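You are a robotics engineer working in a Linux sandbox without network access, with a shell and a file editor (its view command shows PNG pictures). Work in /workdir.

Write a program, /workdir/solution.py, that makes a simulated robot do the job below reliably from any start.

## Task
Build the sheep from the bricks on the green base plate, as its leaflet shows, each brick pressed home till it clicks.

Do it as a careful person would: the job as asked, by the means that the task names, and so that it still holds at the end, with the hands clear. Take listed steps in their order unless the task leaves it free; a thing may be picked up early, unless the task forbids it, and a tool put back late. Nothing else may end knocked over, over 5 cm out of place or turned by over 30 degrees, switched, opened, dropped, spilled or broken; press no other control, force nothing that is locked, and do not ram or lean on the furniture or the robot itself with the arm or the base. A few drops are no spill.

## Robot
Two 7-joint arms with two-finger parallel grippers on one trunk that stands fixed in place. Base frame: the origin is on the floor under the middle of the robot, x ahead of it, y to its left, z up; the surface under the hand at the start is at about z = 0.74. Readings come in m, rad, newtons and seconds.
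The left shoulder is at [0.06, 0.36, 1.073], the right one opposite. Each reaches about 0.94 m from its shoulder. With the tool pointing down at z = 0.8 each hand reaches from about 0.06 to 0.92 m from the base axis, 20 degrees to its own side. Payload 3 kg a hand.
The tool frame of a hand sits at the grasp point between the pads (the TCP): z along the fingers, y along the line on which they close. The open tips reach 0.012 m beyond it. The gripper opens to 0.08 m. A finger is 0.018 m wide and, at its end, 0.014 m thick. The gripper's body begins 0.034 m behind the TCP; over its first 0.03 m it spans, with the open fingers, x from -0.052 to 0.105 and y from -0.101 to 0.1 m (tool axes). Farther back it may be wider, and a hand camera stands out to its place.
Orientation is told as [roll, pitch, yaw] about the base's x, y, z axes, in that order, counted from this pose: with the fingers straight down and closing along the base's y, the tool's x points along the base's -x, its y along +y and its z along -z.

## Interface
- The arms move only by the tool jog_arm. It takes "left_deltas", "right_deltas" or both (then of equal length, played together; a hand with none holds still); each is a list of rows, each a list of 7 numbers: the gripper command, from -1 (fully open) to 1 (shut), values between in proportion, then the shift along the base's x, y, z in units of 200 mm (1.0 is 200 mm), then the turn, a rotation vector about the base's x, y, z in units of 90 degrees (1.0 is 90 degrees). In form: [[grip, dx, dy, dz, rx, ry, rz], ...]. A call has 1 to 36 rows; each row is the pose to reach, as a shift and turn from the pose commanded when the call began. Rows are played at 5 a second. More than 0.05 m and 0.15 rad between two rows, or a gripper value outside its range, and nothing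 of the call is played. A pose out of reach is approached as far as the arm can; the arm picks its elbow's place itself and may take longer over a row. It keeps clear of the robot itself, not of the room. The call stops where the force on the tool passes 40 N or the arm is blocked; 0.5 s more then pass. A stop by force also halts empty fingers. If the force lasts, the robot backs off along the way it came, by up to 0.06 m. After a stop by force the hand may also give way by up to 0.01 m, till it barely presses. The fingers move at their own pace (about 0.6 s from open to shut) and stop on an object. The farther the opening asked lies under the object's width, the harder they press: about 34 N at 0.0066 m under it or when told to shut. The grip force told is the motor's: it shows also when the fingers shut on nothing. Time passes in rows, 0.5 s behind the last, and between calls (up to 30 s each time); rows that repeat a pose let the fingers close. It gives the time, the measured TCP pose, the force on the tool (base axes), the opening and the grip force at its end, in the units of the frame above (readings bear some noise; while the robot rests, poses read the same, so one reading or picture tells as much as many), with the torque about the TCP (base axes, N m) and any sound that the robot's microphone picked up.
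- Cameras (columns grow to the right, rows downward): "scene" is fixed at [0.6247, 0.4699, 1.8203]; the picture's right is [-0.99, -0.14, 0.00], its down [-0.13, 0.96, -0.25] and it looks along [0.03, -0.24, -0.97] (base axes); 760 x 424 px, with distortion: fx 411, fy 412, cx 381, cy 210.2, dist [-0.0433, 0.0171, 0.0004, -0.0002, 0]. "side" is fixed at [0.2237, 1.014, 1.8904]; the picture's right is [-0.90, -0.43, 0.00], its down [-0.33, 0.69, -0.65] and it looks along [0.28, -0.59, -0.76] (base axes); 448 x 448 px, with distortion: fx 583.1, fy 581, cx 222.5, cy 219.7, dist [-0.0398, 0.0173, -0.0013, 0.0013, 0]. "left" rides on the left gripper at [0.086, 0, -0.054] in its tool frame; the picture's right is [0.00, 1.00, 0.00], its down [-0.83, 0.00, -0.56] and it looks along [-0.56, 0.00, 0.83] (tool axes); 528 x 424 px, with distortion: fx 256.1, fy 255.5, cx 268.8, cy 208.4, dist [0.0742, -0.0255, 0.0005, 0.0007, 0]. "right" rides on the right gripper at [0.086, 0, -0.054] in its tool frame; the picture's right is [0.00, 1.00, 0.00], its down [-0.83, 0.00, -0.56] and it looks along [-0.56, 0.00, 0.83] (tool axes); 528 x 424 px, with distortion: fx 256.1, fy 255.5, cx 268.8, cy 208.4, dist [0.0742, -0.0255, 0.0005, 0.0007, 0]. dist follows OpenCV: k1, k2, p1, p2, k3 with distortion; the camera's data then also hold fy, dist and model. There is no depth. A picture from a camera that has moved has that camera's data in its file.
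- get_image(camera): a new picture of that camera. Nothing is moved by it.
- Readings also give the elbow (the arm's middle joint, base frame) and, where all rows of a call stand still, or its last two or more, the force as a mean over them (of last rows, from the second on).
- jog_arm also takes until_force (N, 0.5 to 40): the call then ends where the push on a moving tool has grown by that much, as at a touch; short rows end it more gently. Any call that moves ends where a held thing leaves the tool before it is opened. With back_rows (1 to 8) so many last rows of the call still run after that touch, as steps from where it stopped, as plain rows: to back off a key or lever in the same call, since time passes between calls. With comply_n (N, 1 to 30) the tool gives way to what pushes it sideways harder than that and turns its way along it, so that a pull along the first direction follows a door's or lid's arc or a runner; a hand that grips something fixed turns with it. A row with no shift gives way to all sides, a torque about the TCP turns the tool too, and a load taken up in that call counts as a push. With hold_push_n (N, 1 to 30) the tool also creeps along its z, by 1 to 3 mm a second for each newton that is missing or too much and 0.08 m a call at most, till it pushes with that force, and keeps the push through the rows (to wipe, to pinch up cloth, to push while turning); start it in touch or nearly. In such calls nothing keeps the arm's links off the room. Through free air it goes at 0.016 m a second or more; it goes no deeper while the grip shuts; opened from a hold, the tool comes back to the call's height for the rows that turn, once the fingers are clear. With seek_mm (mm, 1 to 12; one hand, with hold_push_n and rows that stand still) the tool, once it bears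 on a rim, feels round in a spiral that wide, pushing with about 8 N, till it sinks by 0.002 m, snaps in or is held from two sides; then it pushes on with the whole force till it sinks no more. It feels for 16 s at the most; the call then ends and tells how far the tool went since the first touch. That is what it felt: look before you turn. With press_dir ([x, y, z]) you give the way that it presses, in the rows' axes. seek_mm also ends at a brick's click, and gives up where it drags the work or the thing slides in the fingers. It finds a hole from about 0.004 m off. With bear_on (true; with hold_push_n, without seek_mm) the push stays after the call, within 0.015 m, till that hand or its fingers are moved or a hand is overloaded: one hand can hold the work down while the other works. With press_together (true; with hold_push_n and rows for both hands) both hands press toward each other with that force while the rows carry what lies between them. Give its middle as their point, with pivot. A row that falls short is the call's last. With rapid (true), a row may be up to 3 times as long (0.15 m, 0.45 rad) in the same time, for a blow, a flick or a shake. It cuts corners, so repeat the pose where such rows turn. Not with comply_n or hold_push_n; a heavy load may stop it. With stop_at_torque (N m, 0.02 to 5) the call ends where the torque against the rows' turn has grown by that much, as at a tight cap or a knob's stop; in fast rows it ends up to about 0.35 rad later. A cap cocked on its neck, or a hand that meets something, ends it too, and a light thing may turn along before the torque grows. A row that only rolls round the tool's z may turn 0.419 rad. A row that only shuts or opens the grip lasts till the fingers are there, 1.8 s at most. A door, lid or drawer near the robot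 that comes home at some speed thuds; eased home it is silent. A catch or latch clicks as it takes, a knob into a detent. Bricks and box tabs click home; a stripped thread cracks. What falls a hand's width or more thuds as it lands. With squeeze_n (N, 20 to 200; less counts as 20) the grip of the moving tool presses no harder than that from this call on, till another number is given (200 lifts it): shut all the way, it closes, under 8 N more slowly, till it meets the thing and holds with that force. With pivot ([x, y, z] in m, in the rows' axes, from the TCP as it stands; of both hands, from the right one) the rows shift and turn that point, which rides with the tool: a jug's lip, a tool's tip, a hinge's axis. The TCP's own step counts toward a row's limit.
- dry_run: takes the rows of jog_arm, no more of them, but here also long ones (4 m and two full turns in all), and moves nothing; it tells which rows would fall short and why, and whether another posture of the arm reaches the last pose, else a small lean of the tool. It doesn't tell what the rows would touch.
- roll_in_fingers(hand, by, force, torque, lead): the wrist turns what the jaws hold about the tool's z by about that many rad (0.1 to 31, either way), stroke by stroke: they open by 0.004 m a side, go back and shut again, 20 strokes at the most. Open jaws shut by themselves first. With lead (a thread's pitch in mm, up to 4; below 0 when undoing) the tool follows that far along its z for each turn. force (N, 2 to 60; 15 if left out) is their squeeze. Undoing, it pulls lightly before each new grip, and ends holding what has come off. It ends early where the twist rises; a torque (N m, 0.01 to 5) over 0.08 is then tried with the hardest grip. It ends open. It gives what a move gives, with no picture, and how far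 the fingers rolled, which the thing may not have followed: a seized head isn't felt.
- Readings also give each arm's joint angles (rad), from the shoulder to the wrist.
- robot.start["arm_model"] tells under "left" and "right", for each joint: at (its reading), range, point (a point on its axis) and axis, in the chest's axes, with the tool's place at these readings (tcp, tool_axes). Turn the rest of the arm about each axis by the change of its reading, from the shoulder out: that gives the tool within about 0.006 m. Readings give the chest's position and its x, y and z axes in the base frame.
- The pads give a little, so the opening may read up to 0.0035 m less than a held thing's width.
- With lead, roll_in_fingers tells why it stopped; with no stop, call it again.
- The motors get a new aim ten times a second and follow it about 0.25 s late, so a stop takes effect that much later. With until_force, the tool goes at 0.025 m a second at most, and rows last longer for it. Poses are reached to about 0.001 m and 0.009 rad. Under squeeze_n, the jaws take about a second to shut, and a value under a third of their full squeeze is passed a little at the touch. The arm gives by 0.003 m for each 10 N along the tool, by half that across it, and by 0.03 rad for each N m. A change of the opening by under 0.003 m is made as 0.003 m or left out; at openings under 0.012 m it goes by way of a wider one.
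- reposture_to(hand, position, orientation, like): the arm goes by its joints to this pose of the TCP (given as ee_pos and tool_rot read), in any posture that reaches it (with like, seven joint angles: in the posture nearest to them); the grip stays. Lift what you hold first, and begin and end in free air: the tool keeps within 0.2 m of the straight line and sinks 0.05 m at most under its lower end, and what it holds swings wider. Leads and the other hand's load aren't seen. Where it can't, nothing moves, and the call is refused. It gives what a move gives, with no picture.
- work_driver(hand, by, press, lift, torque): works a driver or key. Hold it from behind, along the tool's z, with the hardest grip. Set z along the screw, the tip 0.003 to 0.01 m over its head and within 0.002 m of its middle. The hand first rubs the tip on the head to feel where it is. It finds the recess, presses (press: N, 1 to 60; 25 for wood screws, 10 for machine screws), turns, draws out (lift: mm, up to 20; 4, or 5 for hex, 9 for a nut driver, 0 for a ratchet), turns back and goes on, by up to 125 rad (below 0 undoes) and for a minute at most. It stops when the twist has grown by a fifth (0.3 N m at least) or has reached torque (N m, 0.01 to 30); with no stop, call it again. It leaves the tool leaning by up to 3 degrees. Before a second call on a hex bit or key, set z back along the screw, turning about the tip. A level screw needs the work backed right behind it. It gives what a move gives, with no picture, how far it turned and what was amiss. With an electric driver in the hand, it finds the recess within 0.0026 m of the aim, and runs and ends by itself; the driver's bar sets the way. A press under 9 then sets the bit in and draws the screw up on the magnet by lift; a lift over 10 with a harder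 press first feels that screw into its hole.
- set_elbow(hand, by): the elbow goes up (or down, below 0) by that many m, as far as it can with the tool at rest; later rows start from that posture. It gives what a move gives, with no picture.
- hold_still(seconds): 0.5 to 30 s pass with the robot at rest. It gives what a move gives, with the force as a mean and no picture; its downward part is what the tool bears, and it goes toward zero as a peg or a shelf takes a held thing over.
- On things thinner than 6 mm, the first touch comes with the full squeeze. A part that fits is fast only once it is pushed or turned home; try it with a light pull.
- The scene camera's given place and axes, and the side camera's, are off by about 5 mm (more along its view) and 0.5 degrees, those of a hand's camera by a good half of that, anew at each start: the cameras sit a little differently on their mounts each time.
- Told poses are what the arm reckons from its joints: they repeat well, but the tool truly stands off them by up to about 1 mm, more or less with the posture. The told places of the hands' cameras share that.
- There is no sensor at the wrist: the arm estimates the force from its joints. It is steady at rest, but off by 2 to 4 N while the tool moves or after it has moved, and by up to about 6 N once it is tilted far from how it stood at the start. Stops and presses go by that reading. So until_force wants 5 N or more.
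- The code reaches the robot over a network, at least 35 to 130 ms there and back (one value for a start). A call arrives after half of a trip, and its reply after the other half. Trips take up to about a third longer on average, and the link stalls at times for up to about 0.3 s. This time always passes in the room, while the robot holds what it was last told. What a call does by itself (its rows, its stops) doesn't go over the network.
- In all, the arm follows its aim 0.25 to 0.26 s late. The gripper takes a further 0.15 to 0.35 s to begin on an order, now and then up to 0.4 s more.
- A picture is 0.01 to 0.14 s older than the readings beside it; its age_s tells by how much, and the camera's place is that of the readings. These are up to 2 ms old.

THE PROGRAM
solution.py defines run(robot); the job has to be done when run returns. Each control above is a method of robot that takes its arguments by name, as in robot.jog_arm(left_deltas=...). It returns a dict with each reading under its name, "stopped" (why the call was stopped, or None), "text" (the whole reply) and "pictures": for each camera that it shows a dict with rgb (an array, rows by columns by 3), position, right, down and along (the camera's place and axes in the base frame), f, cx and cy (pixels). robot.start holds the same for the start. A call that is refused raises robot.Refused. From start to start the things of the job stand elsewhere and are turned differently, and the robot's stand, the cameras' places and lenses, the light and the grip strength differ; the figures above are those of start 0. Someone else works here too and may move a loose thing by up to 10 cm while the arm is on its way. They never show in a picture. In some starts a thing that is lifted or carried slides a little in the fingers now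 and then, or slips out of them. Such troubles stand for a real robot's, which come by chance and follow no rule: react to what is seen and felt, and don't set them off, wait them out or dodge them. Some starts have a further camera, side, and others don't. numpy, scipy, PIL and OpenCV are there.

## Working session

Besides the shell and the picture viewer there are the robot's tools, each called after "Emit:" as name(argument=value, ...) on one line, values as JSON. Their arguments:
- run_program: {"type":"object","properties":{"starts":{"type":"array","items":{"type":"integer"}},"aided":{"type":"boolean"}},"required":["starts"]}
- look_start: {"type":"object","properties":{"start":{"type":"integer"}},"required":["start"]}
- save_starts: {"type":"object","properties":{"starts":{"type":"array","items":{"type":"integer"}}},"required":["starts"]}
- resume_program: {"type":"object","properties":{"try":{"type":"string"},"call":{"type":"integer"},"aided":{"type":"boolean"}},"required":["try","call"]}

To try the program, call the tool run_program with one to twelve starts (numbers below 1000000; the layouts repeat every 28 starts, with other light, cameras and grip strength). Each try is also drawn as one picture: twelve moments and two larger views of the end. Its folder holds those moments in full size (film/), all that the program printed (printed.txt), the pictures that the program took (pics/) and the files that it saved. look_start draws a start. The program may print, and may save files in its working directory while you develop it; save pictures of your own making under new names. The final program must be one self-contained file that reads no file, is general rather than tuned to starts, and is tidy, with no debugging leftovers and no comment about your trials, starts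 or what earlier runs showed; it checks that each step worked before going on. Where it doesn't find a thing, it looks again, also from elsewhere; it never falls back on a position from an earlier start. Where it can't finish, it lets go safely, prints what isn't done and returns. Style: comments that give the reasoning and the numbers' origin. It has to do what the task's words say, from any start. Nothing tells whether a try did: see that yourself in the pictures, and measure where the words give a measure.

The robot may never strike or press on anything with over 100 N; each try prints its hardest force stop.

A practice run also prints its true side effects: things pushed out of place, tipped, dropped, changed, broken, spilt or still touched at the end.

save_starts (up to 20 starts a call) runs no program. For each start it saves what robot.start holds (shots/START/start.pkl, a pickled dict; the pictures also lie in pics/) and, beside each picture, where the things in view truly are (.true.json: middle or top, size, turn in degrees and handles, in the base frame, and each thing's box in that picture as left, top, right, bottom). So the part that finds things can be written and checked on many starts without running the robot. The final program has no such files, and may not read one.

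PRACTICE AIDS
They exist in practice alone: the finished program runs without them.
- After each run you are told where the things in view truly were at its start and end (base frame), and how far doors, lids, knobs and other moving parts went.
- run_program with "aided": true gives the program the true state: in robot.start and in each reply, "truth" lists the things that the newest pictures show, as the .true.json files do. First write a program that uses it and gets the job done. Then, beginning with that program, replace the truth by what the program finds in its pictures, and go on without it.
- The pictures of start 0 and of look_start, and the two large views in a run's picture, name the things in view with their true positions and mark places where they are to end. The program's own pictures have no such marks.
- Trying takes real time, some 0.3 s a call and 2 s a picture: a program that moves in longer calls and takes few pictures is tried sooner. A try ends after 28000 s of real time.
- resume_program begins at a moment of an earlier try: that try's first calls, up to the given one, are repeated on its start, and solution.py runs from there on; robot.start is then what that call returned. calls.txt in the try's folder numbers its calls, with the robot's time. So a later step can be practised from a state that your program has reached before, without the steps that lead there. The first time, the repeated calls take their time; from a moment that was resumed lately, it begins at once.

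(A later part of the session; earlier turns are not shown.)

Emit:
run_program(starts=[302,304,306,307])

```text
start 302: the program ran to its end; ended at 788 s after 508 calls; force stops 0; side effects: none; picture: runs/044_start302/film.png
truly, at the start (base frame, m): green base plate middle [0.673, 0.028, 0.745], turned 102.0 degrees; black two-by-two brick middle [0.658, 0.28, 0.752], turned -54.0 degrees; black two-by-two brick middle [0.733, 0.347, 0.752], turned -83.0 degrees; white two-by-six building plate middle [0.759, 0.179, 0.745], turned 133.0 degrees; white two-by-four brick middle [0.512, 0.314, 0.752], turned -105.0 degrees; white two-by-four brick middle [0.706, 0.442, 0.752], turned -162.0 degrees; white two-by-four brick middle [0.433, 0.302, 0.752], turned -84.0 degrees; white two-by-two sloped brick middle [0.574, 0.353, 0.752], turned -107.0 degrees; white two-by-two brick middle [0.699, -0.126, 0.752], turned 85.0 degrees; white two-by-four building plate middle [0.364, 0.578, 0.745], turned 67.0 degrees; red two-by-two building plate middle [0.437, -0.003, 0.745], turned -55.0 degrees; black two-by-three brick middle [0.315, 0.267, 0.752], turned 176.0 degrees; black one-by-four building plate middle [0.396, 0.398, 0.745], turned -88.0 degrees; black two-by-two sloped brick middle [0.387, 0.221, 0.752], turned 134.0 degrees; white one-by-two brick middle [0.588, 0.223, 0.752], turned -37.0 degrees; yellow round brick middle [0.525, 0.235, 0.752], turned 101.0 degrees
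truly, at the end (base frame, m): green base plate middle [0.674, 0.033, 0.745], turned 101.0 degrees; black two-by-two brick middle [0.668, 0.064, 0.758], turned -79.0 degrees; black two-by-two brick middle [0.68, 0.002, 0.758], turned -79.0 degrees; white two-by-six building plate middle [0.674, 0.033, 0.771], turned 101.0 degrees; white two-by-four brick middle [0.668, 0.064, 0.784], turned -79.0 degrees; white two-by-four brick middle [0.674, 0.033, 0.803], turned 101.0 degrees; white two-by-four brick middle [0.68, 0.002, 0.784], turned -79.0 degrees; white two-by-two sloped brick middle [0.664, 0.08, 0.803], turned 101.0 degrees; white two-by-two brick middle [0.683, -0.014, 0.803], turned 101.0 degrees; white two-by-four building plate middle [0.674, 0.033, 0.816], turned -79.0 degrees; red two-by-two building plate middle [0.683, -0.014, 0.816], turned -79.0 degrees; black two-by-three brick middle [0.684, -0.022, 0.829], turned 101.0 degrees; black one-by-four building plate middle [0.681, -0.006, 0.841], turned -169.0 degrees; black two-by-two sloped brick middle [0.686, -0.03, 0.848], turned -79.0 degrees; white one-by-two brick middle [0.681, -0.006, 0.854], turned 11.0 degrees; yellow round brick middle [0.63, 0.09, 0.758], turned 101.0 degrees
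The sheep is built.

start 304: the program ran to its end; ended at 720 s after 457 calls; force stops 0; side effects: none; picture: runs/044_start304/film.png
truly, at the start (base frame, m): green base plate middle [0.495, 0.328, 0.745], turned 98.0 degrees; black two-by-two brick middle [0.601, 0.316, 0.752], turned 64.0 degrees; black two-by-two brick middle [0.604, -0.005, 0.752], turned 127.0 degrees; white two-by-six building plate middle [0.528, 0.117, 0.745], turned 153.0 degrees; white two-by-four brick middle [0.652, 0.438, 0.752], turned 152.0 degrees; white two-by-four brick middle [0.752, 0.407, 0.752], turned -50.0 degrees; white two-by-four brick middle [0.641, 0.088, 0.752], turned 157.0 degrees; white two-by-two sloped brick middle [0.675, 0.293, 0.752], turned 15.0 degrees; white two-by-two brick middle [0.736, 0.101, 0.752], turned -116.0 degrees; white two-by-four building plate middle [0.667, 0.515, 0.745], turned 31.0 degrees; red two-by-two building plate middle [0.784, 0.282, 0.745], turned -102.0 degrees; black two-by-three brick middle [0.788, -0.031, 0.752], turned 95.0 degrees; black one-by-four building plate middle [0.772, 0.516, 0.745], turned 138.0 degrees; black two-by-two sloped brick middle [0.711, -0.088, 0.752], turned -139.0 degrees; white one-by-two brick middle [0.779, 0.341, 0.752], turned -26.0 degrees; yellow round brick middle [0.539, 0.202, 0.752], turned -16.0 degrees
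truly, at the end (base frame, m): green base plate middle [0.495, 0.327, 0.745], turned 98.0 degrees; black two-by-two brick middle [0.499, 0.295, 0.758], turned 98.0 degrees; black two-by-two brick middle [0.49, 0.359, 0.758], turned -173.0 degrees; white two-by-six building plate middle [0.495, 0.327, 0.771], turned 98.0 degrees; white two-by-four brick middle [0.499, 0.295, 0.784], turned 98.0 degrees; white two-by-four brick middle [0.49, 0.359, 0.784], turned -82.0 degrees; white two-by-four brick middle [0.495, 0.327, 0.803], turned 98.0 degrees; white two-by-two sloped brick middle [0.501, 0.279, 0.803], turned -82.0 degrees; white two-by-two brick middle [0.488, 0.375, 0.803], turned -82.0 degrees; white two-by-four building plate middle [0.495, 0.327, 0.816], turned 98.0 degrees; red two-by-two building plate middle [0.488, 0.375, 0.816], turned -172.0 degrees; black two-by-three brick middle [0.487, 0.383, 0.829], turned 98.0 degrees; black one-by-four building plate middle [0.489, 0.367, 0.841], turned -173.0 degrees; black two-by-two sloped brick middle [0.486, 0.391, 0.848], turned 98.0 degrees; white one-by-two brick middle [0.489, 0.367, 0.854], turned 7.0 degrees; yellow round brick middle [0.535, 0.268, 0.758], turned 7.0 degrees
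The sheep is built.

start 306: the program ran to its end; ended at 726 s after 522 calls; force stops 0; side effects: none; picture: runs/044_start306/film.png
truly, at the start (base frame, m): green base plate middle [0.61, 0.389, 0.745], turned 81.0 degrees; black two-by-two brick middle [0.774, 0.597, 0.752], turned -130.0 degrees; black two-by-two brick middle [0.617, 0.108, 0.752], turned -8.0 degrees; white two-by-six building plate middle [0.752, 0.273, 0.745], turned -158.0 degrees; white two-by-four brick middle [0.803, 0.375, 0.752], turned 17.0 degrees; white two-by-four brick middle [0.457, 0.541, 0.752], turned 49.0 degrees; white two-by-four brick middle [0.602, 0.188, 0.752], turned -1.0 degrees; white two-by-two sloped brick middle [0.48, 0.365, 0.752], turned 53.0 degrees; white two-by-two brick middle [0.557, 0.095, 0.752], turned -176.0 degrees; white two-by-four building plate middle [0.723, 0.407, 0.745], turned 46.0 degrees; red two-by-two building plate middle [0.697, -0.057, 0.745], turned 126.0 degrees; black two-by-three brick middle [0.792, 0.08, 0.752], turned -120.0 degrees; black one-by-four building plate middle [0.395, 0.363, 0.745], turned -6.0 degrees; black two-by-two sloped brick middle [0.484, 0.271, 0.752], turned -33.0 degrees; white one-by-two brick middle [0.75, 0.477, 0.752], turned -44.0 degrees; yellow round brick middle [0.612, -0.047, 0.752], turned -174.0 degrees
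truly, at the end (base frame, m): green base plate middle [0.612, 0.393, 0.745], turned 80.0 degrees; black two-by-two brick middle [0.617, 0.424, 0.758], turned 170.0 degrees; black two-by-two brick middle [0.606, 0.361, 0.758], turned -10.0 degrees; white two-by-six building plate middle [0.612, 0.393, 0.771], turned -100.0 degrees; white two-by-four brick middle [0.617, 0.424, 0.784], turned 80.0 degrees; white two-by-four brick middle [0.612, 0.393, 0.803], turned 80.0 degrees; white two-by-four brick middle [0.606, 0.361, 0.784], turned 80.0 degrees; white two-by-two sloped brick middle [0.62, 0.44, 0.803], turned 80.0 degrees; white two-by-two brick middle [0.603, 0.345, 0.803], turned -100.0 degrees; white two-by-four building plate middle [0.612, 0.393, 0.816], turned 80.0 degrees; red two-by-two building plate middle [0.603, 0.345, 0.816], turned 170.0 degrees; black two-by-three brick middle [0.602, 0.337, 0.829], turned -100.0 degrees; black one-by-four building plate middle [0.605, 0.353, 0.841], turned -10.0 degrees; black two-by-two sloped brick middle [0.6, 0.329, 0.848], turned -100.0 degrees; white one-by-two brick middle [0.604, 0.353, 0.854], turned -10.0 degrees; yellow round brick middle [0.592, 0.461, 0.758], turned 170.0 degrees
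Trying again: the white 2x4 plate has missed its studs.
Trying again: the black 2x3 brick has missed its studs.
Trying again: the black 2x3 brick has missed its studs.
Trying again: the black 2x3 brick has missed its studs.
Trying again: the black slope has missed its studs.
The sheep is built.

start 307: the program ran to its end; ended at 656 s after 437 calls; force stops 0; side effects: none; picture: runs/044_start307/film.png
truly, at the start (base frame, m): green base plate middle [0.635, 0.454, 0.745], turned -90.0 degrees; black two-by-two brick middle [0.594, 0.703, 0.752], turned 86.0 degrees; black two-by-two brick middle [0.521, 0.36, 0.752], turned -40.0 degrees; white two-by-six building plate middle [0.41, 0.378, 0.745], turned -168.0 degrees; white two-by-four brick middle [0.592, 0.821, 0.752], turned -128.0 degrees; white two-by-four brick middle [0.779, 0.779, 0.752], turned -111.0 degrees; white two-by-four brick middle [0.719, 0.232, 0.752], turned 148.0 degrees; white two-by-two sloped brick middle [0.35, 0.724, 0.752], turned 167.0 degrees; white two-by-two brick middle [0.689, 0.309, 0.752], turned 124.0 degrees; white two-by-four building plate middle [0.469, 0.508, 0.745], turned 8.0 degrees; red two-by-two building plate middle [0.678, 0.073, 0.745], turned -55.0 degrees; black two-by-three brick middle [0.595, 0.316, 0.752], turned 48.0 degrees; black one-by-four building plate middle [0.696, 0.612, 0.745], turned -164.0 degrees; black two-by-two sloped brick middle [0.749, 0.337, 0.752], turned 169.0 degrees; white one-by-two brick middle [0.518, 0.628, 0.752], turned 12.0 degrees; yellow round brick middle [0.633, 0.161, 0.752], turned -74.0 degrees
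truly, at the end (base frame, m): green base plate middle [0.572, 0.521, 0.745], turned -88.0 degrees; black two-by-two brick middle [0.573, 0.489, 0.758], turned 92.0 degrees; black two-by-two brick middle [0.57, 0.553, 0.758], turned 2.0 degrees; white two-by-six building plate middle [0.572, 0.521, 0.771], turned -88.0 degrees; white two-by-four brick middle [0.57, 0.553, 0.784], turned -88.0 degrees; white two-by-four brick middle [0.572, 0.521, 0.803], turned -88.0 degrees; white two-by-four brick middle [0.573, 0.489, 0.784], turned 92.0 degrees; white two-by-two sloped brick middle [0.57, 0.569, 0.803], turned 92.0 degrees; white two-by-two brick middle [0.574, 0.473, 0.803], turned -178.0 degrees; white two-by-four building plate middle [0.571, 0.521, 0.816], turned 92.0 degrees; red two-by-two building plate middle [0.573, 0.473, 0.816], turned 2.0 degrees; black two-by-three brick middle [0.574, 0.465, 0.829], turned 92.0 degrees; black one-by-four building plate middle [0.573, 0.481, 0.841], turned -178.0 degrees; black two-by-two sloped brick middle [0.574, 0.457, 0.848], turned -88.0 degrees; white one-by-two brick middle [0.573, 0.481, 0.854], turned 3.0 degrees; yellow round brick middle [0.537, 0.583, 0.758], turned 3.0 degrees
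Starting afresh: the base plate isn't where it was.
The sheep is built.
```

```bash
cd /workdir && cmp solution.py runs/044_start307/solution.py && echo "tested file in place"; for k in "slipped out" "sit right" "wasn't gripped" "missed its studs" "isn't where it was" "sheep is built"; do echo "$k: $(cat runs/04[124]_start*/printed.txt | grep -c "$k") lines in $(grep -l "$k" runs/04[124]_start*/printed.txt | wc -l) tries"; done; echo other:; cat runs/04[124]_start*/printed.txt | grep -v -E "slipped out|sit right|wasn't gripped|missed its studs|isn't where it was|sheep is built"
```

```text
tested file in place
slipped out: 3 lines in 2 tries
sit right: 3 lines in 3 tries
wasn't gripped: 1 lines in 1 tries
missed its studs: 27 lines in 12 tries
isn't where it was: 9 lines in 9 tries
sheep is built: 28 lines in 28 tries
other:
```

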